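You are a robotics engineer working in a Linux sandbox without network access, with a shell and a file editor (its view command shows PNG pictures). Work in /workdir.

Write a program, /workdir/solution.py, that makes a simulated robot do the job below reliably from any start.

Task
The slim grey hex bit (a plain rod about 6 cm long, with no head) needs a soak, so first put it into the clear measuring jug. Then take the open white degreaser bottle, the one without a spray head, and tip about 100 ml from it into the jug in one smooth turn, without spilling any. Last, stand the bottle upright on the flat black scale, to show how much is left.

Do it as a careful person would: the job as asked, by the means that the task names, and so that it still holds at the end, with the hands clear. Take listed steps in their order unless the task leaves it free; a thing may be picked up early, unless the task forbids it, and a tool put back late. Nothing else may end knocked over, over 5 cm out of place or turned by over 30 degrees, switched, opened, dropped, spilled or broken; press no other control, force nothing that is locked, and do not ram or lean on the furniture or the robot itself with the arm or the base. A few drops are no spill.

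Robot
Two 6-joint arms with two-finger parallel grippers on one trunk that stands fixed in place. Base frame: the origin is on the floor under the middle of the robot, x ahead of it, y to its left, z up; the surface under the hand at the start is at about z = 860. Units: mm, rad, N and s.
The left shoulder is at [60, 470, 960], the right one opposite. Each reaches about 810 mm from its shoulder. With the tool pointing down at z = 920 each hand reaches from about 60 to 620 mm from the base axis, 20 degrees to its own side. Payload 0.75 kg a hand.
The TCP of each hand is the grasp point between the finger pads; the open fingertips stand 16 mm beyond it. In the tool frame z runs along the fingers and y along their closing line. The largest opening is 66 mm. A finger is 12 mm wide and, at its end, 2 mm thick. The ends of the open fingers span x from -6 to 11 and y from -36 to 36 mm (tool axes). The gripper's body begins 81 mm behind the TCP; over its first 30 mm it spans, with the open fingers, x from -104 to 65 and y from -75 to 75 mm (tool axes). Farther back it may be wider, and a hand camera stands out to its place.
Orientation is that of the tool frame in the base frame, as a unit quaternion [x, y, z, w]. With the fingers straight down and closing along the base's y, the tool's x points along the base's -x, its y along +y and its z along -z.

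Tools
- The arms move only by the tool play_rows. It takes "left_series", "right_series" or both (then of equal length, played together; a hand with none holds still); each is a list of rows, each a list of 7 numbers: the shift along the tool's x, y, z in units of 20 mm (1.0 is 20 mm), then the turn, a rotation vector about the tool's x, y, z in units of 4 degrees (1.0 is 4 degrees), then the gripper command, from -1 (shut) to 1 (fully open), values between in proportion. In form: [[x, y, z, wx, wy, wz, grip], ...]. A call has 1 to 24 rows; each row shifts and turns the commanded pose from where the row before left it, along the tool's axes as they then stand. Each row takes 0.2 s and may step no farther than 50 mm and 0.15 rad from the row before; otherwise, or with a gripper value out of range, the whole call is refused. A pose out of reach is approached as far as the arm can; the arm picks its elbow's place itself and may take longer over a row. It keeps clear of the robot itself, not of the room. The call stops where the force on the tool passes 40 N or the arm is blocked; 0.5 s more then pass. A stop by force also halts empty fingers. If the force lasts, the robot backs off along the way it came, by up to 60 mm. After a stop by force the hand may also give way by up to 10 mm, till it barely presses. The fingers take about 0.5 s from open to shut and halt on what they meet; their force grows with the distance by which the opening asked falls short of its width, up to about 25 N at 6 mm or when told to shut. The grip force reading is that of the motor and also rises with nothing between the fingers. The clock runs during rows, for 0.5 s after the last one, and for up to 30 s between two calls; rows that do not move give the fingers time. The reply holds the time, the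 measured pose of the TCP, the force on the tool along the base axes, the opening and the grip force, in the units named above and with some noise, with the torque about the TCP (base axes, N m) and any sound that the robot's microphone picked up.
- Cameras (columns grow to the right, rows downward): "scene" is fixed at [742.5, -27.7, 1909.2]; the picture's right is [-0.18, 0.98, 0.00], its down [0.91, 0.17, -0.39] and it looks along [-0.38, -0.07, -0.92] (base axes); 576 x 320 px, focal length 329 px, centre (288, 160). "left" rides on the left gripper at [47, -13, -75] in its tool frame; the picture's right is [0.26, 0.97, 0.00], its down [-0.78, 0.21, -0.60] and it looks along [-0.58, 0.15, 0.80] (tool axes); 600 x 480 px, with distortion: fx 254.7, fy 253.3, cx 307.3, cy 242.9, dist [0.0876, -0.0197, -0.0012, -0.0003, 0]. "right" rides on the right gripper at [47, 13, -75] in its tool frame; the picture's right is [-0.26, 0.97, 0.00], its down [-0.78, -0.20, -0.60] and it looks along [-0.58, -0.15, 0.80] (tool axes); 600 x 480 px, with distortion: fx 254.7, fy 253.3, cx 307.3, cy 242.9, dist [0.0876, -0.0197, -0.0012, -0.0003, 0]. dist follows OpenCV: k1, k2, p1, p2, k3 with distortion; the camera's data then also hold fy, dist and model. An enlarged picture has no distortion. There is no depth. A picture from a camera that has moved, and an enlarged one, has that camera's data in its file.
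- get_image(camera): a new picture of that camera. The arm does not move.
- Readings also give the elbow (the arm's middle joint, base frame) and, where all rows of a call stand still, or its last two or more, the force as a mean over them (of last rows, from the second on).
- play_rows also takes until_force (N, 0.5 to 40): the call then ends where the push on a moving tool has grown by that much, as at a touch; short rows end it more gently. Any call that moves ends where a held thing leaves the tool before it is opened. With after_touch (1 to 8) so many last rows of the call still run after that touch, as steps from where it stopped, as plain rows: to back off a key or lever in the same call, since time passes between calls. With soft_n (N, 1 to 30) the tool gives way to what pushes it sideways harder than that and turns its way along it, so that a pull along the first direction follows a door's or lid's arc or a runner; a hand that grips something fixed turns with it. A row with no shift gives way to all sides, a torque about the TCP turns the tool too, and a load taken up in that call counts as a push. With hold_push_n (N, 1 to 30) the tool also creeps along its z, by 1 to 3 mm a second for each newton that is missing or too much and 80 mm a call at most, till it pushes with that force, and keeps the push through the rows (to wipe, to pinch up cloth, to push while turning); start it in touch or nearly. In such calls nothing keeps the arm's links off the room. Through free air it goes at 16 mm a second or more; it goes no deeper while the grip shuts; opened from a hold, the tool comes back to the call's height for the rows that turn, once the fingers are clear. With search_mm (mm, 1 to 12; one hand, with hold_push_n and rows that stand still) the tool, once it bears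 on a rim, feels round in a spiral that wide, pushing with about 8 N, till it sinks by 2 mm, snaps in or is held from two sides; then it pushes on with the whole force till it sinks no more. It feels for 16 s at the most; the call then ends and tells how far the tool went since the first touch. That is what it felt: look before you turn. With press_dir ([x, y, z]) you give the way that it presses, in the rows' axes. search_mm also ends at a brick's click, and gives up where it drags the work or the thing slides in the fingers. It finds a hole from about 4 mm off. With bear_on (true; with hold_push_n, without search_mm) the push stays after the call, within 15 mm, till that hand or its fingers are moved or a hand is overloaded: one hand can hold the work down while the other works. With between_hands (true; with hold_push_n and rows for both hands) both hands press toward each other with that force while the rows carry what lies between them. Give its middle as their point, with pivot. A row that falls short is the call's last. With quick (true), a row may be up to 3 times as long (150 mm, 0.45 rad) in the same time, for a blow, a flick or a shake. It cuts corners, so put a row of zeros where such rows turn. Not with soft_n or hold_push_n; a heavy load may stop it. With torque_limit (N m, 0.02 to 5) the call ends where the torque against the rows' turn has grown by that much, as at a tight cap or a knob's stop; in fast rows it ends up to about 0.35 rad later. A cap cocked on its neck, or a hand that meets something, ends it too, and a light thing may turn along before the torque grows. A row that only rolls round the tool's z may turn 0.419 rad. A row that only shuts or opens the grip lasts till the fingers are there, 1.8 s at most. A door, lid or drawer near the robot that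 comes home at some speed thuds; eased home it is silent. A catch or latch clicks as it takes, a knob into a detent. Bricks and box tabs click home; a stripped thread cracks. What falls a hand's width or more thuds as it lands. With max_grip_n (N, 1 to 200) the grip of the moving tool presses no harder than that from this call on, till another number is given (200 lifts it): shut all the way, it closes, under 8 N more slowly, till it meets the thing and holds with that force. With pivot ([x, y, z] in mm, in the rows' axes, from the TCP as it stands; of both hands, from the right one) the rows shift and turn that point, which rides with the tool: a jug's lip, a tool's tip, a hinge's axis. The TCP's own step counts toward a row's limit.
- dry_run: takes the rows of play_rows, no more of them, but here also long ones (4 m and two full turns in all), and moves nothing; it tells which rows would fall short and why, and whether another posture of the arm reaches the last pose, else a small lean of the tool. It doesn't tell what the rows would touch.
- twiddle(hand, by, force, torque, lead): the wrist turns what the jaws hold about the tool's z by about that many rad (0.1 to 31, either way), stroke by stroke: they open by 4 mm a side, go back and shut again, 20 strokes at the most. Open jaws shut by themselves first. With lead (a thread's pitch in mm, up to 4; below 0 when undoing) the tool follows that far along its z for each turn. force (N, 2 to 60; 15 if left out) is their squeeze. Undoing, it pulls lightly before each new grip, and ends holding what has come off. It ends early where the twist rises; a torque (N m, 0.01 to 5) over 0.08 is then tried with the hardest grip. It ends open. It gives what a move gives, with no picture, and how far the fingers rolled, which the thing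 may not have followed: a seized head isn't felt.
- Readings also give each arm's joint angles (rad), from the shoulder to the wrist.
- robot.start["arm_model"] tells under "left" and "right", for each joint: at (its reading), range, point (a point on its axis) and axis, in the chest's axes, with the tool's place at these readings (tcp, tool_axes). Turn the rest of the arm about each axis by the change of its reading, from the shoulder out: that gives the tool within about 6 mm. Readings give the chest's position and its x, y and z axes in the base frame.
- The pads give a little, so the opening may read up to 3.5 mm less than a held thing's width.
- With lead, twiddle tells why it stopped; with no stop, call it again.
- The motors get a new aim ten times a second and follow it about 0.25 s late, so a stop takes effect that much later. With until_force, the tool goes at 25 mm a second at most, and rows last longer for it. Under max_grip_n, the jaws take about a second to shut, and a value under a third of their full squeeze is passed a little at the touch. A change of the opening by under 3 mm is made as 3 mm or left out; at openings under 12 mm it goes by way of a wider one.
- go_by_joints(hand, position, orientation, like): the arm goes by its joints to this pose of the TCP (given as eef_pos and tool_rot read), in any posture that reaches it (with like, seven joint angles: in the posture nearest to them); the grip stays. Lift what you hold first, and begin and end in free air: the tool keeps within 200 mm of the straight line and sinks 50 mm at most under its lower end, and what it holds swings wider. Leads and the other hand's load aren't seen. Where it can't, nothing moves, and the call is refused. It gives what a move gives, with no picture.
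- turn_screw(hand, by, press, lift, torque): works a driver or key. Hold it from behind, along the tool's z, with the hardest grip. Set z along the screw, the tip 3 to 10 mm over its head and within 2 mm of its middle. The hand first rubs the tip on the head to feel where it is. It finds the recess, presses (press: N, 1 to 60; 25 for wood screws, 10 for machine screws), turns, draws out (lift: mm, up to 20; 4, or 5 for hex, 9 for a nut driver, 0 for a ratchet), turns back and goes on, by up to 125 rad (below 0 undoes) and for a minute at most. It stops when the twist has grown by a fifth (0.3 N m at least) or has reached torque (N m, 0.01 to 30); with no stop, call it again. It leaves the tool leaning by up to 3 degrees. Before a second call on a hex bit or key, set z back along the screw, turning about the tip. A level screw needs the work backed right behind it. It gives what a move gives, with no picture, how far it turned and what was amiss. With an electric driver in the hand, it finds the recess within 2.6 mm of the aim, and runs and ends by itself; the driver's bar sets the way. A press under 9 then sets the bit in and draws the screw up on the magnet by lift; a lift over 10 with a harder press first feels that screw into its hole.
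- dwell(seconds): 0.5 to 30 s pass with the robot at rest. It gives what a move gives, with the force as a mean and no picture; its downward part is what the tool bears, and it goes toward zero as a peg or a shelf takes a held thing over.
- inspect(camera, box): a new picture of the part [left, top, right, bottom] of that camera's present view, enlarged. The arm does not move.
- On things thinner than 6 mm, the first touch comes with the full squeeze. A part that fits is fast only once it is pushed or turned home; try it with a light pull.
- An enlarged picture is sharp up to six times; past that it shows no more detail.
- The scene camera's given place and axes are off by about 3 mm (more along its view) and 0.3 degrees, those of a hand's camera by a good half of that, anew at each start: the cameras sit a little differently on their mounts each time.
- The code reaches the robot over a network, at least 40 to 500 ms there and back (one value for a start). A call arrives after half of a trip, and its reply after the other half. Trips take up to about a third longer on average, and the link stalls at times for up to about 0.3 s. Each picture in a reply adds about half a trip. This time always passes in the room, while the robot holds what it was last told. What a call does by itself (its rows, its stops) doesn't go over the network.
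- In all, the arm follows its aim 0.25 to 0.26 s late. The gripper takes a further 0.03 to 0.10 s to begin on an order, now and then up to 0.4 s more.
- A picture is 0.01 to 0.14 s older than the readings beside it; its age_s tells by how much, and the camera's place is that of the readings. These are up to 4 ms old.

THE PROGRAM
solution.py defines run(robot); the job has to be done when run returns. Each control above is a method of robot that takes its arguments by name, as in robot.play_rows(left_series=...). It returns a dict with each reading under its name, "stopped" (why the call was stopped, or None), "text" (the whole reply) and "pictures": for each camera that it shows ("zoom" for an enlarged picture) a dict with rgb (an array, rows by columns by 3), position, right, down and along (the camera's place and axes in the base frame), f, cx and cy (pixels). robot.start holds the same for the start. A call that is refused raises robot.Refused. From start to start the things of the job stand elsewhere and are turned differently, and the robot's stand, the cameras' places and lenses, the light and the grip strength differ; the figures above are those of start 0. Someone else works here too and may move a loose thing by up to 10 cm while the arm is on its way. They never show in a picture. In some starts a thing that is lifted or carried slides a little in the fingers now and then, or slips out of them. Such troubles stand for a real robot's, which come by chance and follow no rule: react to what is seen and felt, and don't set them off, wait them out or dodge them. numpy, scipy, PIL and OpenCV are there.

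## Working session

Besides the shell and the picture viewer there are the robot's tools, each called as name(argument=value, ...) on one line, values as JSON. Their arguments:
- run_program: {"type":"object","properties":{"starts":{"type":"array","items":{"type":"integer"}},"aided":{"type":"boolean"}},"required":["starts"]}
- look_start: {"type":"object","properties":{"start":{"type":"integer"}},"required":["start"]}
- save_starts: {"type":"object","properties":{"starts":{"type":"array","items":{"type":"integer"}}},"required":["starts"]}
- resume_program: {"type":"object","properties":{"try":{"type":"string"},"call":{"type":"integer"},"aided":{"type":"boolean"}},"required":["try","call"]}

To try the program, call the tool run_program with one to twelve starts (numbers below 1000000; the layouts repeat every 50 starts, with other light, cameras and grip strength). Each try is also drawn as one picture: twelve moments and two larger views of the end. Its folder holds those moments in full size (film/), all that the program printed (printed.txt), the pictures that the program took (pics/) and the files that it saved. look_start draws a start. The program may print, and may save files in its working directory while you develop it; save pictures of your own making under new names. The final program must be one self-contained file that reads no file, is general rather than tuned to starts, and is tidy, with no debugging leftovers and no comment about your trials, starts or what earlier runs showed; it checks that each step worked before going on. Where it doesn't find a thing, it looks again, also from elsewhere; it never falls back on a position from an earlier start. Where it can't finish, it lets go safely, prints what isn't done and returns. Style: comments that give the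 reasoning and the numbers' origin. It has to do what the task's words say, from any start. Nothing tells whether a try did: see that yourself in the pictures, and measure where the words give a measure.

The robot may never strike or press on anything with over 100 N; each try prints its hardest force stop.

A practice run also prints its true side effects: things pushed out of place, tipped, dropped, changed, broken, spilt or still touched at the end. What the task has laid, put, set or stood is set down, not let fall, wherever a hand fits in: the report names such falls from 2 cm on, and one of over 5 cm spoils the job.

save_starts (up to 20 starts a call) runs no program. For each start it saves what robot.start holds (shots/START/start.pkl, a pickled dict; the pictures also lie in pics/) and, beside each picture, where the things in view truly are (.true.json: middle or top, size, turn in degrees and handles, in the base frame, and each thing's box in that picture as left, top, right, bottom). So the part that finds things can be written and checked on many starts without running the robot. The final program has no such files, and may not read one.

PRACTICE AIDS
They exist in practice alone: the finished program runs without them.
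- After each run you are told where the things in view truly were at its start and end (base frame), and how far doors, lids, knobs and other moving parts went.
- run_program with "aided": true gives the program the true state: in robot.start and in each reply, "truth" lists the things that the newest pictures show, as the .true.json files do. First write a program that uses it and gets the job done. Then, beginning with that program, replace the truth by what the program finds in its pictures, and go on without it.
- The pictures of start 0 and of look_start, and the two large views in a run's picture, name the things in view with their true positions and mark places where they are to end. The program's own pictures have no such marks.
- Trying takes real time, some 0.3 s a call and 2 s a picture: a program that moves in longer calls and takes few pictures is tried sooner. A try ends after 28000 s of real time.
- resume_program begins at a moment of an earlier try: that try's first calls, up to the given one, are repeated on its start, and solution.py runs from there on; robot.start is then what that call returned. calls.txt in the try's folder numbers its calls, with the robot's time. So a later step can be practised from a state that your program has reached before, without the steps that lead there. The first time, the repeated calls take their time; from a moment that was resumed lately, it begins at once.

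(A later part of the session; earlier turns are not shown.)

```bash
cd /workdir && cat src/b_vision.py
```

```text
# ------------------------------------------------------------------------------------- pictures

class View:
    """A picture together with the camera that took it."""

    def __init__(self, picture):
        self.rgb = np.ascontiguousarray(picture["rgb"])
        self.at = np.array(picture["position"], float)
        u, _, vt = np.linalg.svd(np.c_[picture["right"], picture["down"], picture["along"]])
        self.axes = u @ vt  # the given axes are rounded, so not quite at right angles
        self.focal = np.array([picture["f"], picture.get("fy") or picture["f"]], float)
        self.centre = np.array([picture["cx"], picture["cy"]]) - 0.5  # pixel corner to pixel middle
        self.lens = None if picture.get("dist") is None else np.array(picture["dist"], float)

    @property
    def size(self):
        return np.array(self.rgb.shape[1::-1])

    def project(self, points):
        d = (np.asarray(points, float) - self.at) @ self.axes
        depth = np.maximum(d[..., 2], 1e-3)
        x, y = d[..., 0] / depth, d[..., 1] / depth
        if self.lens is not None:
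            k1, k2, p1, p2, _ = self.lens
            r2 = np.minimum(x * x + y * y, 3.0)  # the polynomial folds back outside the picture
            gain = 1 + k1 * r2 + k2 * r2 * r2
            x, y = (x * gain + 2 * p1 * x * y + p2 * (r2 + 2 * x * x),
                    y * gain + p1 * (r2 + 2 * y * y) + 2 * p2 * x * y)
        return np.stack([x, y], -1) * self.focal + self.centre

    def rays(self, pixels):
        xy = (np.reshape(pixels, (-1, 2)) - self.centre) / self.focal
        if self.lens is not None:
            xy = cv2.undistortPoints(xy[:, None], np.eye(3), self.lens)[:, 0]
        return unit(np.c_[xy, np.ones(len(xy))] @ self.axes.T).reshape(np.shape(pixels)[:-1] + (3,))

    def shows(self, pixels, margin=1):
        return np.all((pixels > margin) & (pixels < self.size - 1 - margin), -1)

    def moved(self, shift, rotation):
        """The same picture, as taken from a camera that is shifted and turned by so much."""
        other = copy.copy(self)
        other.at, other.axes = self.at + shift, rotation @ self.axes
        return other

    def box_round(self, point, radius):
        """A box for the zoom, of the picture's own shape, that holds a ball round the point."""
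        half = radius * self.focal[1] / norm(point - self.at) * self.size / self.size[1]
        half = np.clip(half, self.size / 12, self.size / 2)  # a zoom is sharp up to six times
        middle = np.clip(self.project(point), half, self.size - half)
        return [int(round(v)) for v in np.r_[middle - half, middle + half]]


def sample(image, pixels):
    """The image's values between its pixels; remap takes no side over 32767, hence the folding."""
    flat = np.asarray(pixels, np.float32).reshape(-1, 2)
    folded = np.r_[flat, np.zeros((-len(flat) % 1024, 2), np.float32)].reshape(-1, 1024, 2)
    values = cv2.remap(image, folded, None, cv2.INTER_LINEAR, borderMode=cv2.BORDER_REPLICATE)
    return values.reshape((-1,) + image.shape[2:])[:len(flat)].reshape(np.shape(pixels)[:-1] + image.shape[2:])


def blur(image, sigma):
    return cv2.GaussianBlur(image.astype(np.float32), (0, 0), sigma)


def tones(rgb, sigma):
    """Lightness, warmth (red over blue) and greenness, as logarithms: light and colour cast then
    only add a constant to each."""
    red, green, blue = np.moveaxis(np.log(blur(rgb, sigma) + 6), -1, 0)
    return np.dstack([(red + green + blue) / 3, red - blue, green - (red + blue) / 2])


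def edge_tones(rgb, sigma):
    """Tones weighed for finding edges: colour tells things apart where shading does not."""
    return tones(rgb, sigma) * np.float32([0.55, 1.4, 2.3])


def stitch(whole, tiles, gain=3):
    """One enlarged picture from a camera's overlapping zooms."""
    big = copy.copy(whole)
    big.focal, big.centre = whole.focal * gain, (whole.centre + 0.5) * gain - 0.5
    coarse = cv2.resize(whole.rgb, None, fx=gain, fy=gain, interpolation=cv2.INTER_CUBIC).astype(np.float32)
    total, weight = 1e-3 * coarse, np.full(coarse.shape[:2] + (1,), 1e-3, np.float32)
    size = total.shape[1::-1]
    for tile in tiles:
        scale = big.focal / tile.focal
        warp = np.c_[np.diag(scale), big.centre - scale * tile.centre]
        ramps = [np.clip(np.minimum(np.arange(n), np.arange(n)[::-1]) / 30, 0, 1) for n in tile.size[::-1]]
        fade = cv2.warpAffine(np.outer(*ramps).astype(np.float32), warp, size)[..., None]
        part = fade * cv2.warpAffine(tile.rgb, warp, size, flags=cv2.INTER_CUBIC, borderMode=cv2.BORDER_REPLICATE)
        total += part * (fade * coarse).sum((0, 1)) / part.sum((0, 1))  # each zoom has its own exposure
        weight += fade
    big.rgb = np.clip(total / weight, 0, 255).astype(np.uint8)
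    return big


class Sheet:
    """A level grid onto which pictures are laid flat: rows run along x, columns along y."""

    def __init__(self, low, high, step):
        self.low, self.step = np.array(low, float), step
        self.xy = np.stack(np.meshgrid(*(np.arange(a, b, step) for a, b in zip(low, high)), indexing="ij"), -1)

    def points(self, height=0.0):
        return np.dstack([self.xy, np.full(self.xy.shape[:2], BENCH + height)])

    def lay(self, view, image, height=0.0):
        """The image on the plane that far over the bench, and which cells it covers."""
        pixels = view.project(self.points(height))
        return sample(image, pixels), view.shows(pixels)

    def read(self, image, points):
        return sample(image, ((points[..., :2] - self.low) / self.step)[..., ::-1])

    def peaks(self, score, count, apart):
        """The best places, each so far from the better ones, as (row, column) pairs."""
        score = score.copy()
        for _ in range(count):
            cell = np.unravel_index(score.argmax(), score.shape)
            yield cell
            score[norm(self.xy - self.xy[cell]) < apart] = -np.inf


# The part of the bench that the hands and their cameras can cover.
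BENCH_AREA = (150, -640), (910, 640)


# ------------------------------------------------------------------- the bench as the reference

def wood_tone(view):
    """The tones of the bench top: the commonest warm colour where the picture looks down on it."""
    rays = view.rays(np.dstack(np.meshgrid(*(np.arange(0, n, 6) for n in view.size))))
    tone = tones(view.rgb[::6, ::6], 0.5)[rays[..., 2] < -0.3]
    warm = tone[(tone[:, 1] > 0.12) & (tone[:, 0] > 3.2)]
    if len(warm) < 20:
        return np.full(3, 9.0)  # like nothing in any picture
    counts, edges = np.histogram(warm[:, 1], np.arange(0.12, 1.3, 0.02))
    commonest = edges[np.convolve(counts, np.hanning(9), "same").argmax()] + 0.01
    return np.median(warm[np.abs(warm[:, 1] - commonest) < 0.1], axis=0)


def wood_mask(rgb, valid, wood):
    """Where bare bench shows; the limits span its planks, stains and soft shadows."""
    mask = valid & np.all(np.abs(tones(rgb, 1.2) - wood) < [0.6, 0.16, 0.06], -1)
    mask = cv2.morphologyEx(mask.astype(np.uint8), cv2.MORPH_CLOSE, np.ones((3, 3), np.uint8))
    return cv2.erode(mask, np.ones((7, 7), np.uint8)) > 0


def grain(lightness, mask, fine, wide):
    """The wood's pattern between two scales, with nothing from outside the mask."""
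    mask = mask.astype(np.float32)
    sharp, smooth = (blur(lightness * mask, s) / (blur(mask, s) + 1e-4) for s in (fine, wide))
    return np.clip(sharp - smooth, -0.1, 0.1) * mask


class BenchMap:
    """The bench top from above, made from the scene camera's stitched zooms."""

    PATCH = 12  # half a patch in cells of 2 mm: wider than a plank, yet hardly bent by 6 degrees

    def __init__(self, view):
        fine = Sheet(*BENCH_AREA, 1)
        rgb, valid = fine.lay(view, view.rgb)
        wood = wood_mask(rgb, valid, wood_tone(view))
        self.sheet = Sheet(*BENCH_AREA, 2)
        self.wood = wood[::2, ::2]
        self.grain = np.ascontiguousarray(grain(tones(rgb, 0.3)[..., 0], wood, 2, 14)[::2, ::2])

    def locate(self, view, doubt):
        """The shift and rotation that put a hand's camera where it truly is, or None.

        doubt scales the search: 1 covers the 6 degrees and the millimetres that readings miss by."""
        pixels = np.dstack(np.meshgrid(*(np.arange(2, n, 4) for n in view.size)))
        steep = (view.rays(pixels)[..., 2] < -0.3).astype(np.uint8)  # flatter rays smear the grain
        wood = wood_mask(view.rgb, cv2.resize(steep, tuple(view.size)) > 0, wood_tone(view))
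        image = np.dstack([tones(view.rgb, 0.6)[..., 0], wood.astype(np.float32)])
        spread = np.array([8, 8, 8, 0.04, 0.04, 0.04])
        shift, rotation, score = np.zeros(3), np.eye(3), 0.0
        for reach, scale in ((int(30 * doubt), doubt), (6, 0.2)):
            guess = view.moved(shift, rotation)
            patches = self._match_patches(guess, image, reach)
            if patches is None:
                return None
            step, score = self._best_step(guess, *patches, spread * scale)
            shift, rotation = shift + step[:3], turn(step[3:]) @ rotation
        # The score is a mean squared correlation: about 0.1 by chance, 0.3 to 0.8 when in place.
        return (shift, rotation) if score > 0.22 else None

    def _match_patches(self, view, image, reach):
        """For each patch of bare wood: its place, its weight and how well it fits at each offset."""
        flat, valid = self.sheet.lay(view, image)
        mask = (valid & (flat[..., 1] > 0.99)).astype(np.float32)
        pattern = grain(flat[..., 0], mask, 1, 7)
        padded = np.pad(self.grain, reach)
        half, found = self.PATCH, []
        for i, j in itertools.product(*(range(half, n - half, half) for n in mask.shape)):
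            own = np.s_[i - half:i + half, j - half:j + half]
            cover = mask[own].mean()
            if cover < 0.4 or self.wood[own].mean() < 0.1:
                continue
            around = padded[i - half:i + half + 2 * reach, j - half:j + half + 2 * reach]
            energy = np.maximum(cv2.matchTemplate(around ** 2, mask[own], cv2.TM_CCORR), 0) + 0.03
            fit = cv2.matchTemplate(around, pattern[own], cv2.TM_CCORR)
            fit /= np.sqrt(energy * ((pattern[own] ** 2).sum() + 0.01))
            found.append((np.r_[self.sheet.xy[i, j], BENCH], cover, np.maximum(fit, 0) ** 2))
        return [np.array(column) for column in zip(*found)] if len(found) >= 20 else None

    def _best_step(self, view, places, weights, fits, spread):
        """The camera's step that suits all patches best. Grain repeats, so there are many false
        peaks: a population of trial steps is bred rather than one of them improved."""
        rays = places - view.at
        weights = weights * np.clip(-unit(rays)[:, 2] / 0.6, 0, 1) ** 2
        width = fits.shape[1]
        stack = fits.reshape(-1, width).astype(np.float32)

        def scores(steps):
            turned = rays @ np.swapaxes(turn(steps[:, 3:]), 1, 2)
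            eyes = view.at + steps[:, None, :3]
            hits = eyes + turned * ((BENCH - eyes[..., 2:]) / np.minimum(turned[..., 2:], -1))
            cells = (hits - places)[..., :2] / self.sheet.step + width // 2
            within = np.all((cells >= 0) & (cells <= width - 1), -1)
            cells[..., 0] += np.arange(len(places)) * width
            return (sample(stack, cells[..., ::-1]) * within) @ weights - 0.02 * ((steps / spread) ** 2).sum(1)

        random = np.random.default_rng(0)
        steps = random.normal(size=(int(100 * width), 6)) * spread
        values = scores(steps)
        for generation in range(25):
            kept = np.argsort(-values)[:max(40, 5 * width - 20 * generation)]
            a, b, c = steps[kept][random.integers(len(kept), size=(3, 600))]
            bred = a + (b - c) * random.uniform(0.1, 0.8, (600, 1)) + random.normal(size=(600, 6)) * spread / 100
            steps, values = np.r_[steps[kept], bred], np.r_[values[kept], scores(bred)]
        return steps[values.argmax()], values.max() / weights.sum()


# ------------------------------------------------------------------------- shapes of the things
# All sizes were measured on the things in enlarged pictures. Origins lie on the surface under them.

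BIT_LENGTH, BIT_THICKNESS = 60.0, 10.0  # along its own x
SCALE_HALF, SCALE_TOP, PAN_AHEAD = np.array([108.0, 83.0]), 18.0, 18.0  # the display takes the near end
JUG_HEIGHT, JUG_RIM, JUG_BASE, JUG_FLOOR = 145.0, 59.0, 48.5, 4.0  # the handle is along its own x
JUG_HANDLE_END, JUG_HANDLE_HALF, JUG_SPOUT_END = 101.0, 11.0, 71.0
BOTTLE_HEIGHT, BOTTLE_RADIUS, NECK_RADIUS, MOUTH_RADIUS = 188.0, 35.0, 14.0, 12.6
FLANGE_HEIGHT, FLANGE_RADIUS = 171.0, 16.9  # a green ring, 2 mm thick, at the foot of the neck
BOTTLE_PROFILE = np.array([(0, 31), (2, 34), (6, 35), (127, 35), (131, 34.6), (135, 33.4),
                           (166, 14.8), (169, 14), (188, 14)], float).T  # heights, radii


def bottle_radius(height):
    return np.interp(height, *BOTTLE_PROFILE, left=0, right=0)


def ring(radius, height, count):
    """Points and tangents of a level circle."""
    angles = np.arange(count) * 2 * np.pi / count
    return radius * level(angles) + height * UP, level(angles + np.pi / 2)


def stroke(start, end, count):
    """Points and tangents of a straight edge."""
    points = np.linspace(start, end, count).astype(float)
    return points, np.tile(unit(points[-1] - points[0]), (count, 1))


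def joined(parts):
    return tuple(np.concatenate(column) for column in zip(*parts))


def flanks(eye, heights, radii, slopes):
    """Where the sight lines from the eye graze an upright round body, on both sides."""
    cosine = (radii + slopes * (eye[2] - heights)) / max(norm(eye[:2]), 1e-3)
    real = np.abs(cosine) < 1
    parts = []
    for side in (1, -1):
        outward = level(heading_of(eye) + side * np.arccos(cosine[real]))
        parts.append((radii[real, None] * outward + heights[real, None] * UP, slopes[real, None] * outward + UP))
    return parts


def bottle_outline(eye):
    """The bottle's edges that show from the eye, in its own axes."""
    heights = np.r_[10:126:4, 136:166:2.5, 175:187:2]
    slopes = bottle_radius(heights + 0.5) - bottle_radius(heights - 0.5)
    parts = flanks(eye, heights, bottle_radius(heights), slopes)
    outward, tangents = ring(1, 0, 40)
    for low, high in ((127, 135), (0.2, 6)):  # the rounded shoulder and foot, seen end on
        heights = np.linspace(low, high, 17)
        radii = bottle_radius(heights)
        skin = outward[:, None] * radii[:, None] + heights[:, None] * UP
        facing = ((outward[:, None] - np.gradient(radii, heights)[:, None] * UP) * (eye - skin)).sum(-1)
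        grazed = facing[:, 1:] * facing[:, :-1] < 0
        parts.append((skin[np.arange(40), grazed.argmax(1)][grazed.any(1)], tangents[grazed.any(1)]))
    near = outward @ unit(eye * [1, 1, 0])
    parts.append((FLANGE_RADIUS * outward + (FLANGE_HEIGHT - 0.8 * np.sign(near))[:, None] * UP, tangents))
    parts.append(((NECK_RADIUS * outward + (FLANGE_HEIGHT + 0.9) * UP)[near > 0.3], tangents[near > 0.3]))
    parts.append(((NECK_RADIUS * outward + BOTTLE_HEIGHT * UP)[near < 0], tangents[near < 0]))
    parts.append(ring(MOUTH_RADIUS + 0.1, BOTTLE_HEIGHT, 30))
    points, tangents = joined(parts)
    sight = points[:, None] + unit(eye - points)[:, None] * np.r_[2:30:2, 30:200:6][:, None]
    hidden = np.any(norm(sight[..., :2]) < bottle_radius(sight[..., 2]) - 1, axis=1)
    return points[~hidden], tangents[~hidden]


def jug_outline(eye):
    """Rim with spout, base, flanks and handle top of the jug; being clear, it hides none of them."""
    angles = np.linspace(-np.pi, np.pi, 90, endpoint=False)
    radii = JUG_RIM + (JUG_SPOUT_END - JUG_RIM) * np.exp(-((np.pi - np.abs(angles)) / 0.35) ** 2)
    rim = radii[:, None] * level(angles) + (JUG_HEIGHT - 1) * UP
    heights = np.arange(10.0, 110, 8)
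    slopes = np.full(len(heights), (JUG_RIM - JUG_BASE) / JUG_HEIGHT)
    handle = [stroke((63, y, 130), (90, y, 128), 8) for y in (JUG_HANDLE_HALF, -JUG_HANDLE_HALF)]
    return joined([(rim, np.roll(rim, -1, 0) - np.roll(rim, 1, 0)), ring(JUG_BASE, 2, 40), *handle,
                   *flanks(eye, heights, JUG_BASE + slopes * heights, slopes)])


def scale_outline(eye):
    """The straight parts of the scale's top edge."""
    x, y = SCALE_HALF
    return joined([stroke((s * x, 20 - y, SCALE_TOP), (s * x, y - 20, SCALE_TOP), 20) for s in (1, -1)] +
                  [stroke((20 - x, s * y, SCALE_TOP), (x - 20, s * y, SCALE_TOP), 28) for s in (1, -1)])


# --------------------------------------------------------------------------- finding the things

def seen_edges(view, pose, points, tangents):
    """The pixels of outline points, and the directions across the outline there."""
    pixels = view.project(place(pose, points))
    along = unit(view.project(place(pose, points + 0.1 * unit(tangents))) - pixels)
    return pixels, along[..., ::-1] * [1, -1]


def fit_edges(view, outline, pose, slack, reach=5.0, hinge=0.0, free=None):
    """Moves a shape until its outline lies on the picture's edges.

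    slack tells how far it may plausibly shift along and turn about the base axes; turns are about
    the point that lies `hinge` up its own z. Returns the pose and the share of the outline found."""
    slack = np.array(slack, float) + 1e-6
    pivot = pose.at + hinge * pose.axes[:, 2]
    per_mm = view.focal[0] / norm(pivot - view.at)
    tone = edge_tones(view.rgb, max(0.8, 0.2 * per_mm))

    def stepped(step):
        rotation = turn(step[3:] * slack[3:])
        return Pose(pivot + step[:3] * slack[:3] + rotation @ (pose.at - pivot), rotation @ pose.axes)

    step, share = np.zeros(6), 0.0
    for width in np.geomspace(reach, 0.8, 8):
        now = stepped(step)
        points, tangents = outline((view.at - now.at) @ now.axes)
        pixels, across = seen_edges(view, now, points, tangents)
        usable = view.shows(pixels, 3)
        if free is not None:
            usable &= sample(free, pixels) > 0.9
        if usable.mean() < 0.3:
            return now, 0.0
        points, pixels, across = points[usable], pixels[usable], across[usable]
        offsets, strength = nearest_edges(tone, pixels, across, max(2.5, width * per_mm), max(0.8, per_mm / 4))

        def misses(trial):
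            return (((view.project(place(stepped(trial), points)) - pixels) * across).sum(1) - offsets) / per_mm

        before = misses(step)
        slopes = np.stack([(misses(step + d) - before) * 100 for d in np.eye(6) / 100], 1)
        change, tolerance = np.zeros(6), max(0.3 * width, 0.5 / per_mm)
        for _ in range(6):  # least squares that take ever less notice of stray edges
            weights = strength / (1 + ((before + slopes @ change) / tolerance) ** 2) ** 2 / (2 * tolerance) ** 2
            change = -np.linalg.solve((slopes.T * weights) @ slopes + np.eye(6), (slopes.T * weights) @ before + step)
        step = step + change
        share = np.mean((np.abs(misses(step)) < max(1.0, 0.8 / per_mm)) * strength)
    return stepped(step), share


def nearest_edges(tone, pixels, across, width, half_step):
    """For each pixel, the offset to a near and clear edge along `across`, and its strength (0 to 1)."""
    offsets = np.linspace(-width, width, 2 * int(1.5 * width) + 1)
    line = pixels[:, None] + offsets[:, None] * across[:, None]
    rise = norm(sample(tone, line + half_step * across[:, None]) - sample(tone, line - half_step * across[:, None]))
    peak = (rise[:, 1:-1] >= rise[:, :-2]) & (rise[:, 1:-1] > rise[:, 2:])
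    merit = peak * (rise / (rise + 0.1) * np.exp(-0.85 * (offsets / width) ** 2))[:, 1:-1]
    rows, best = np.arange(len(pixels)), merit.argmax(1)
    a, b, c = (rise[rows, best + k] for k in range(3))
    between = np.clip(0.5 * (a - c) / np.minimum(a - 2 * b + c, -1e-9), -0.5, 0.5)
    return offsets[best + 1] + between * (offsets[1] - offsets[0]), np.clip(b / 0.08, 0, 1) * peak[rows, best]


def edge_directions(tone):
    """Each pixel's edge direction as a doubled angle, alike for faint and for strong edges."""
    gradient = cv2.Sobel(tone, -1, 1, 0, scale=1 / 8) + 1j * cv2.Sobel(tone, -1, 0, 1, scale=1 / 8)
    doubled = (gradient ** 2).sum(-1) / ((np.abs(gradient) ** 2).sum(-1) + 0.015 ** 2)
    return np.dstack([doubled.real, doubled.imag]).astype(np.float32)


def outline_score(view, directions, pose, outline):
    """How well the picture's edges run along an outline: 0 by chance, up to 1."""
    pixels, across = seen_edges(view, pose, *outline((view.at - pose.at) @ pose.axes))
    doubled = np.stack([across[:, 0] ** 2 - across[:, 1] ** 2, 2 * across[:, 0] * across[:, 1]], 1)
    return np.mean((sample(directions, pixels) * doubled).sum(1) * view.shows(pixels))


def shows_in_place(view, pose, outline):
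    """Whether enough of a thing's outline shows within a few mm of where it should be."""
    fitted, share = fit_edges(view, outline, pose, (3, 3, 1, 0, 0, 0.03), reach=4)
    score = outline_score(view, edge_directions(edge_tones(view.rgb, 1.0)), fitted, outline)
    NOTE("in place", fitted.at - pose.at, share, score)
    return score > 0.33 and norm(fitted.at - pose.at) < 8


def circle_scores(view, sheet, radius, height):
    """For each cell, how well edges run round a level circle above it. Straight grain cancels out."""
    rgb, valid = sheet.lay(view, view.rgb, height)
    directions = edge_directions(edge_tones(rgb, 0.9)) * valid[..., None]
    cells = np.arange(-int(radius + 4), int(radius + 4) + 1, sheet.step)
    spot = cells + 1j * cells[:, None]
    band = np.exp(-0.5 * ((np.abs(spot) - radius) / 1.2) ** 2)
    kernel = band / band.sum() * np.exp(2j * np.angle(spot))
    return cv2.filter2D(directions[..., 0], -1, kernel.real) + cv2.filter2D(directions[..., 1], -1, kernel.imag)


def oblong_scores(sheet, image, half, border, headings):
    """For each cell, how well the image is 1 in a rectangle round it and 0 along all four sides,
    and the rectangle's best heading. The worst end counts, so that a cable is no rod."""
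    reach = int((norm(half) + 2 * border) / sheet.step)
    cells = np.arange(-reach, reach + 1) * sheet.step
    scores = []
    for heading in headings:
        spots = np.stack(np.meshgrid(cells, cells, indexing="ij"), -1) @ about(2, heading)[:2, :2]

        def mean_over(middle, size):
            kernel = np.clip((size - np.abs(spots - middle)) / sheet.step + 0.5, 0, 1).prod(-1)
            return cv2.filter2D(image, -1, kernel / kernel.sum())

        ends = [mean_over((s * (half[0] + border), 0), (border / 2, half[1] + border)) for s in (1, -1)]
        sides = [mean_over((0, s * (half[1] + border)), (half[0], border / 2)) for s in (1, -1)]
        scores.append(mean_over((0, 0), half) - 2 * np.maximum(*ends) - (sides[0] + sides[1]) / 2)
    return np.max(scores, 0), headings[np.argmax(scores, 0)]


def greyness(view, sheet, height):
    """Per cell: 0 for the wood's colour up to 1 for none, and the lightness against the wood's."""
    rgb, valid = sheet.lay(view, view.rgb, height)
    tone, wood = tones(rgb, 0.7), wood_tone(view)
    grey = np.clip((wood[1] - tone[..., 1] - 0.1) / 0.25, 0, 1)  # wood is about 0.5 warmer than grey
    return (grey * valid).astype(np.float32), tone[..., 0] - wood[0]


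# Each finder searches an area ((x, y) low, (x, y) high) of the bench and gives a pose or None.

def find_jug(view, area):
    sheet = Sheet(*area, 1)
    score = circle_scores(view, sheet, JUG_RIM, JUG_HEIGHT - 1) + circle_scores(view, sheet, JUG_BASE - 1, 3) / 2
    cell = next(sheet.peaks(score, 1, 0))
    directions = edge_directions(edge_tones(view.rgb, 0.9))
    jug = max((standing(*sheet.xy[cell], heading) for heading in np.radians(np.arange(0, 360, 3))),
              key=lambda pose: outline_score(view, directions, pose, jug_outline))
    jug, _ = fit_edges(view, jug_outline, jug, (5, 5, 0, 0, 0, 0.1), reach=3)
    NOTE("jug", jug.at, score[cell], outline_score(view, directions, jug, jug_outline))
    return jug if score[cell] > 0.5 and outline_score(view, directions, jug, jug_outline) > 0.35 else None


def find_bottle(view, area, raised=0.0):
    """Only the open bottle has a round mouth, ring and shoulder at these heights."""
    sheet = Sheet(*area, 1)
    grey, lightness = greyness(view, sheet, raised + 150)
    circles = (MOUTH_RADIUS + 0.4, BOTTLE_HEIGHT), (FLANGE_RADIUS, FLANGE_HEIGHT), (BOTTLE_RADIUS - 0.3, 130)
    score = blur(grey * (lightness > -0.35), 14) + sum(circle_scores(view, sheet, r, raised + z) for r, z in circles) / 2
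    guesses = [shifted(standing(*sheet.xy[cell]), raised * UP) for cell in sheet.peaks(score, 3, 40)]
    fits = [fit_edges(view, bottle_outline, guess, (5, 5, 0, 0, 0, 0), reach=3, hinge=150) for guess in guesses
            if view.shows(view.project(guess.at + 150 * UP), 20)]
    bottle, share = max(fits, key=lambda fit: fit[1], default=(standing(0, 0), 0))
    NOTE("bottle", bottle.at, [f[1] for f in fits])
    return bottle if share > 0.52 else None


def find_scale(view, area):
    sheet = Sheet(*area, 4)
    grey, lightness = greyness(view, sheet, SCALE_TOP)
    dark = np.maximum(0.7 * grey, lightness < -0.7).astype(np.float32)  # its gloss may look light grey
    score, headings = oblong_scores(sheet, dark, SCALE_HALF, 10, np.radians(np.arange(-90, 90, 5)))
    cell = next(sheet.peaks(score, 1, 0))
    scale, share = fit_edges(view, scale_outline, standing(*sheet.xy[cell], headings[cell]),
                             (5, 5, 0, 0, 0, 0.1), reach=8)
    NOTE("scale", scale.at, score[cell], share)
    return scale if score[cell] > 0.3 and share > 0.4 else None


def find_bit(view, area, least=0.68):
    """The grey rod of the bit's size that lies by itself; a bolt's shank is thinner and fills less."""
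    sheet = Sheet(*area, 1)
    grey, _ = greyness(view, sheet, BIT_THICKNESS / 2)
    half = np.array([BIT_LENGTH, BIT_THICKNESS]) / 2
    score, headings = oblong_scores(sheet, grey, half, 5, np.radians(np.arange(-90, 90, 6)))
    cell = next(sheet.peaks(score, 1, 0))
    NOTE("bit", sheet.xy[cell], [score[c] for c in sheet.peaks(score, 3, 40)])
    return standing(*sheet.xy[cell], headings[cell]) if score[cell] > least else None


def finger_outline(gap):
    """The dark edges of both fingers as the hand's camera sees them, in the tool's axes."""
    parts = []
    for side in (1, -1):
        for start, end, count in (((0.3, 0, 15.9), (5.8, 0, 15.9), 10),  # the tip
                                  ((-2.8, 0.4, 12.3), (-16.5, 4.1, -26), 16),  # the pad's far edge
                                  ((8.2, 5.0, 12.9), (13.8, 16.3, -14), 16)):  # the finger's back
            ends = (np.array([start, end]) + [0, gap / 2, 0]) * [1, side, 1]
            parts.append(stroke(*ends, count))
    return joined(parts)
```

```bash
cd /workdir && cat src/b_zliquid.py src/c_arm.py
```

```text
# ----------------------------------------------------------------------------------- the liquid

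BORE, BOTTLE_FLOOR, NECK_FOOT = 34.0, 2.0, 169.0  # the bottle inside; its wall is 1 mm thick
BIT_VOLUME = 5.2  # a hexagon of 10 mm across the flats, 60 mm long


def tint(rgb):
    """Green over red, as a logarithm: the degreaser takes the red out of whatever lies behind it."""
    smooth = np.log(blur(rgb, 1.0) + 6)
    return smooth[..., 1] - smooth[..., 0]


def rise(profile, half):
    """At each place of a profile, the mean of so many values after it less that of those before."""
    return np.r_[[0] * half, np.convolve(profile, np.r_[[1] * half, 0, [-1] * half] / half, "valid"), [0] * half]


def read_fill(view, bottle):
    """The ml in the upright bottle, from the liquid's edge on the far wall as it shows through the
    mouth; or None."""
    eye = (view.at - bottle.at) @ bottle.axes
    heights = np.arange(130, 5, -0.5)
    wall = BORE * level(heading_of(-eye) + np.linspace(-0.5, 0.5, 41)) + heights[:, None, None] * UP
    shows = np.all([norm((eye + (wall - eye) * (z - eye[2]) / (wall[..., 2:] - eye[2]))[..., :2]) < MOUTH_RADIUS - 1
                    for z in (NECK_FOOT, BOTTLE_HEIGHT)], 0)
    rows = shows.sum(1) > 8
    if rows.sum() < 40:
        return None
    profile = (sample(tint(view.rgb), view.project(place(bottle, wall))) * shows)[rows].sum(1) / shows[rows].sum(1)
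    steps = rise(profile, 10)
    NOTE("fill", heights[rows][steps.argmax()], steps.max(), heights[rows][[0, -1]])
    return np.pi * BORE ** 2 * (heights[rows][steps.argmax()] - BOTTLE_FLOOR) / 1000 if steps.max() > 0.025 else None


def tilt_keeping(volume):
    """The tilt at which just so many ml lie below the mouth's lower lip."""
    height, across = np.meshgrid(np.arange(BOTTLE_FLOOR + 1, BOTTLE_HEIGHT, 2), np.arange(-BORE, BORE, 0.5) + 0.25)
    cells = 2 * np.sqrt(np.maximum((bottle_radius(height) - 1) ** 2 - across ** 2, 0)) / 1000
    tilts = np.radians(np.arange(110, 40, -1))
    kept = [cells[(height - BOTTLE_HEIGHT) * np.cos(t) < (across - MOUTH_RADIUS) * np.sin(t)].sum() for t in tilts]
    return np.interp(volume, kept, tilts)


class Gauge:
    """Reads the ml in the jug from the side, by what has turned green since it was empty."""

    def __init__(self, empty, jug):
        self.heights = np.arange(-6, 45, 0.25)
        bore = JUG_BASE - 1.5 + (JUG_RIM - JUG_BASE) / JUG_HEIGHT * np.maximum(self.heights, 0)
        arc = level(heading_of(jug.at - empty.at) + np.linspace(-0.7, 0.7, 41)) * bore[:, None, None]
        self.walls = jug.at + np.array([arc, -arc]) + self.heights[:, None, None] * UP
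        self.empty = sample(tint(empty.rgb), empty.project(self.walls))

    def read(self, view):
        change = sample(tint(view.rgb), view.project(self.walls)) - self.empty
        far, near = (rise(np.median(wall, 1), 8) for wall in change)
        top = self.heights[far.argmin()]
        bottom = self.heights[near[self.heights < JUG_FLOOR + 6].argmax()]
        NOTE("gauge", top, bottom, far.min(), near.max())
        if far.min() > -0.04:
            return 0.0
        return jug_volume(top - bottom)


def jug_volume(depth):
    bore = JUG_BASE - 1.5 + (JUG_RIM - JUG_BASE) / JUG_HEIGHT * (JUG_FLOOR + depth / 2)
    return np.pi * bore ** 2 * depth / 1000 - BIT_VOLUME * np.clip(depth / BIT_THICKNESS, 0, 1)
# ----------------------------------------------------------------------------------------- arms

# From robot.start["arm_model"]. Joints: turn, shoulder, elbow, forearm roll, wrist bend, tool roll.
UPPER_ARM, FOREARM, HAND_LENGTH = np.array([60.0, 0.0, 300.0]), 300.0, 200.0
# The wrist stays bent one way, away from the straight posture in which both rolls would race.
JOINT_RANGE = np.array([(-3.05, 3.05), (-1.0, 1.22), (0.40, 3.1), (-3.05, 3.05), (0.16, 2.19), (-3.05, 3.05)]).T
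PARKED = np.array([0.0, -0.34, 1.58, 0.0, 1.9, 0.0])  # hand down, 30 cm over the bench, off to its side
FULL_GAP = 66.0


def arm_points(shoulder, joints):
    """Elbow, wrist and tool pose for joint angles."""
    q = np.moveaxis(joints, -1, 0)
    elbow = shoulder + about(2, q[0]) @ about(1, q[1]) @ UPPER_ARM
    forearm = about(2, q[0]) @ about(1, q[1] + q[2])
    wrist = elbow + FOREARM * forearm[..., 2]
    axes = forearm @ about(2, q[3]) @ about(1, q[4]) @ about(2, q[5])
    return elbow, wrist, Pose(wrist + HAND_LENGTH * axes[..., 2], axes)


def arm_joints(shoulder, pose):
    """Joint angles for tool poses, elbow up. Out of reach the elbow comes out straight, so out of range."""
    wrist = pose.at - HAND_LENGTH * pose.axes[..., 2] - shoulder
    span, upper = norm(wrist), norm(UPPER_ARM)
    slope = np.arctan2(norm(wrist[..., :2]), wrist[..., 2])
    at_shoulder = np.arccos(np.clip((upper ** 2 + span ** 2 - FOREARM ** 2) / (2 * upper * span), -1, 1))
    at_wrist = np.arccos(np.clip((FOREARM ** 2 + span ** 2 - upper ** 2) / (2 * FOREARM * span), -1, 1))
    lean, forearm = slope - at_shoulder - np.arctan2(UPPER_ARM[0], UPPER_ARM[2]), slope + at_wrist
    m = np.swapaxes(about(2, heading_of(wrist)) @ about(1, forearm), -1, -2) @ pose.axes
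    return np.stack([heading_of(wrist), lean, forearm - lean, heading_of(m[..., 2]),
                     np.arccos(np.clip(m[..., 2, 2], -1, 1)), np.arctan2(m[..., 2, 1], -m[..., 2, 0])], -1)


def tool_axes(heading, pitch, roll):
    """A tool that points along a heading and so far below level; at roll 0 its camera is underneath."""
    return about(2, heading) @ about(1, np.pi / 2 + np.asarray(pitch)) @ about(2, roll)


def between(start, end, step=8.0):
    """Poses along the straight way from one pose to another."""
    rotation = turn_of(end.axes @ start.axes.T)
    shares = np.linspace(0, 1, 2 + int(max(norm(end.at - start.at), 150 * norm(rotation)) / step))[:, None]
    return Pose(start.at + shares * (end.at - start.at), turn(shares * rotation) @ start.axes)


def shifted(pose, shift):
    return Pose(pose.at + shift, pose.axes)


class Arm:
    """One arm. Its joints and poses are the true ones: the readings plus offsets found by looking."""

    def __init__(self, robot, side):
        self.robot, self.side = robot, side
        self.shoulder = np.array([60.0, 470.0 if side == "left" else -470.0, 960.0])
        self.reply = robot.start
        self.aim = self.read_pose  # the commanded pose, from which the next row counts
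        self.opening = FULL_GAP  # the commanded gap
        self.offsets = np.zeros(6)
        self.mount = np.zeros(3)  # where the camera truly sits, against its given place, in tool axes
        self.located = False
        self.way_out = None  # in a tight place, the pose from which the hand came in
        # Friction and weight: how far each joint's command must lead it to move it down and up.
        self.lead = np.array([(-3, -42, -10, -7, -5, -5), (3, -3, 3, 5, 4, 5)]) / 1000

    def reading(self, name):
        return self.reply[f"{self.side}_{name}"]

    @property
    def gap(self):
        return self.reading("finger_gap")

    @property
    def read_pose(self):
        return Pose(np.array(self.reading("eef_pos"), float), Rotation.from_quat(self.reading("tool_rot")).as_matrix())

    @property
    def joints(self):
        return self.solve(self.read_pose) + self.offsets

    @property
    def pose(self):
        return self.tool(self.joints)

    def tool(self, joints):
        return arm_points(self.shoulder, joints)[2]

    def solve(self, poses):
        return arm_joints(self.shoulder, poses)

    def reaches(self, joints, spare=0.07):
        """Whether the joints stay in range; the spare is for the command's lead and later corrections."""
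        read = joints - self.offsets
        return np.all((read > JOINT_RANGE[0] + spare) & (read < JOINT_RANGE[1] - spare), -1)

    def can_follow(self, path, spare=0.07):
        return self.reaches(path, spare).all() and np.abs(np.diff(path, axis=0)).max(initial=0) < 0.4

    def correct(self, true_pose):
        """Takes the least change of the offsets that explains where the tool is seen to be."""
        def miss(joints):
            pose = self.tool(joints)
            return np.r_[true_pose.at - pose.at, 200 * turn_of(true_pose.axes @ pose.axes.T)]

        for _ in range(2):
            joints = self.joints
            now = miss(joints)
            slopes = np.stack([(now - miss(joints + d)) * 1e4 for d in np.eye(6) / 1e4], 1)
            self.offsets = self.offsets + np.linalg.solve(slopes.T @ slopes + 900 * np.eye(6), slopes.T @ now)

    def view(self, picture):
        """A picture of this hand, with the camera where it is believed to be."""
        view, read, true = View(picture), self.read_pose, self.pose
        local = (view.at - read.at) @ read.axes + self.mount
        return view.moved(true.at + true.axes @ local - view.at, true.axes @ read.axes.T)

    def play(self, aims, **options):
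        """Sends commanded poses as rows."""
        for first in range(0, len(aims), 24):
            rows = []
            for aim in aims[first:first + 24]:
                shift = (aim.at - self.aim.at) @ self.aim.axes / 20
                rotation = np.degrees(turn_of(self.aim.axes.T @ aim.axes)) / 4
                rows.append([*map(float, shift), *map(float, rotation), 2 * self.opening / FULL_GAP - 1])
                self.aim = aim
            self.reply = self.robot.play_rows(**{f"{self.side}_series": rows}, **options)
            if self.reply["stopped"]:
                self.aim = self.read_pose  # a stop leaves the command where the hand is
                raise Trouble(f"the {self.side} hand was stopped: {self.reply['stopped']}")
            if np.abs(self.solve(self.aim) - self.solve(self.read_pose))[:3].max() > 0.13:
                self.settle_at(self.solve(self.read_pose))
                raise Trouble(f"the {self.side} arm fell short of its way")

    def settle_at(self, read_joints):
        """A move by the robot's own planner, after which the command is known again."""
        self.aim = self.tool(read_joints)
        mirror = np.array([-1, 1, 1, -1, 1, -1]) if self.side == "left" else 1
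        self.reply = self.robot.go_by_joints(hand=self.side, position=self.aim.at.tolist(),
                                             orientation=Rotation.from_matrix(self.aim.axes).as_quat().tolist(),
                                             like=np.insert(read_joints * mirror, 2, 0).tolist())

    def step_through(self, stations, pressing=False):
        """Moves to one posture a row, each joint led by what it needs for its direction. Unless the
        hand is pressing on something, what a joint then lacks shows the lead for the next time."""
        if not self.reaches(stations, -0.02).all():
            raise Trouble(f"the way is out of the {self.side} arm's reach")
        before = self.joints
        lead, aims, sense = self.solve(self.aim) - before + self.offsets, [], np.zeros(6)
        for last, station in zip([before, *stations], stations):
            sense = np.where(np.abs(station - last) > 0.001, np.sign(station - last), sense)
            wanted = np.where(sense > 0, self.lead[1], np.where(sense < 0, self.lead[0], lead))
            lead = lead + np.clip(wanted - lead, -0.02, 0.02) if len(stations) > 1 else wanted
            aims.append(self.tool(station - self.offsets + lead))
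        self.play(aims)
        moved, short = (self.joints - before) * sense > 0.002, stations[-1] - self.joints
        for j in () if pressing else np.flatnonzero(sense):
            upward = int(sense[j] > 0)
            change = np.clip(lead[j] + short[j] - self.lead[upward, j], -0.02, 0.02)
            self.lead[upward, j] += change
            self.lead[1 - upward, j] += change / 2 * moved[j]
        LEAD(self, sense, short)

    def follow(self, path, step=25.0, pressing=False):
        """Moves along a path of joint angles, easing in and out, by about `step` mm a row at most."""
        if not self.can_follow(path, -0.02):
            raise Trouble(f"the way is out of the {self.side} arm's reach")
        poses = self.tool(path)
        turns = norm(turn_of(poses.axes[1:] @ np.swapaxes(poses.axes[:-1], 1, 2)))
        way = np.r_[0, np.cumsum(np.maximum(norm(np.diff(poses.at, axis=0)), 230 * turns) + 1e-9)]
        count = int(way[-1] / step + min(3, way[-1] / 8)) + 1
        pace = np.minimum(np.minimum(np.arange(count) + 1, count - np.arange(count)), 4)
        stations = np.stack([np.interp(np.cumsum(pace) / pace.sum() * way[-1], way, q) for q in path.T], 1)
        self.step_through(stations, pressing)

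    def line_to(self, pose, step=15.0, within=None, pressing=False):
        """Moves the tool straight to a pose; with `within`, creeps on till it is that near."""
        for _ in range(4 if within else 1):
            self.follow(self.solve(between(self.pose, pose)), step, pressing)
            if within and norm(self.pose.at - pose.at) < within:
                break
        NOTE("line", self.side, self.pose.at - pose.at, np.degrees(turn_of(self.pose.axes @ pose.axes.T)), _)

    def back_out(self):
        """Leaves a tight place by the straight way on which the hand came in."""
        way_out, self.way_out = self.way_out, None
        if way_out is not None:
            self.line_to(way_out)

    def ease(self):
        """Takes the strain off the joints, which otherwise creep on by some millimetres."""
        self.play([self.tool(self.joints - self.offsets + self.lead.mean(0))])

    def grip(self, opening, **options):
        self.opening = opening
        self.play([self.aim] * 4, **options)
```

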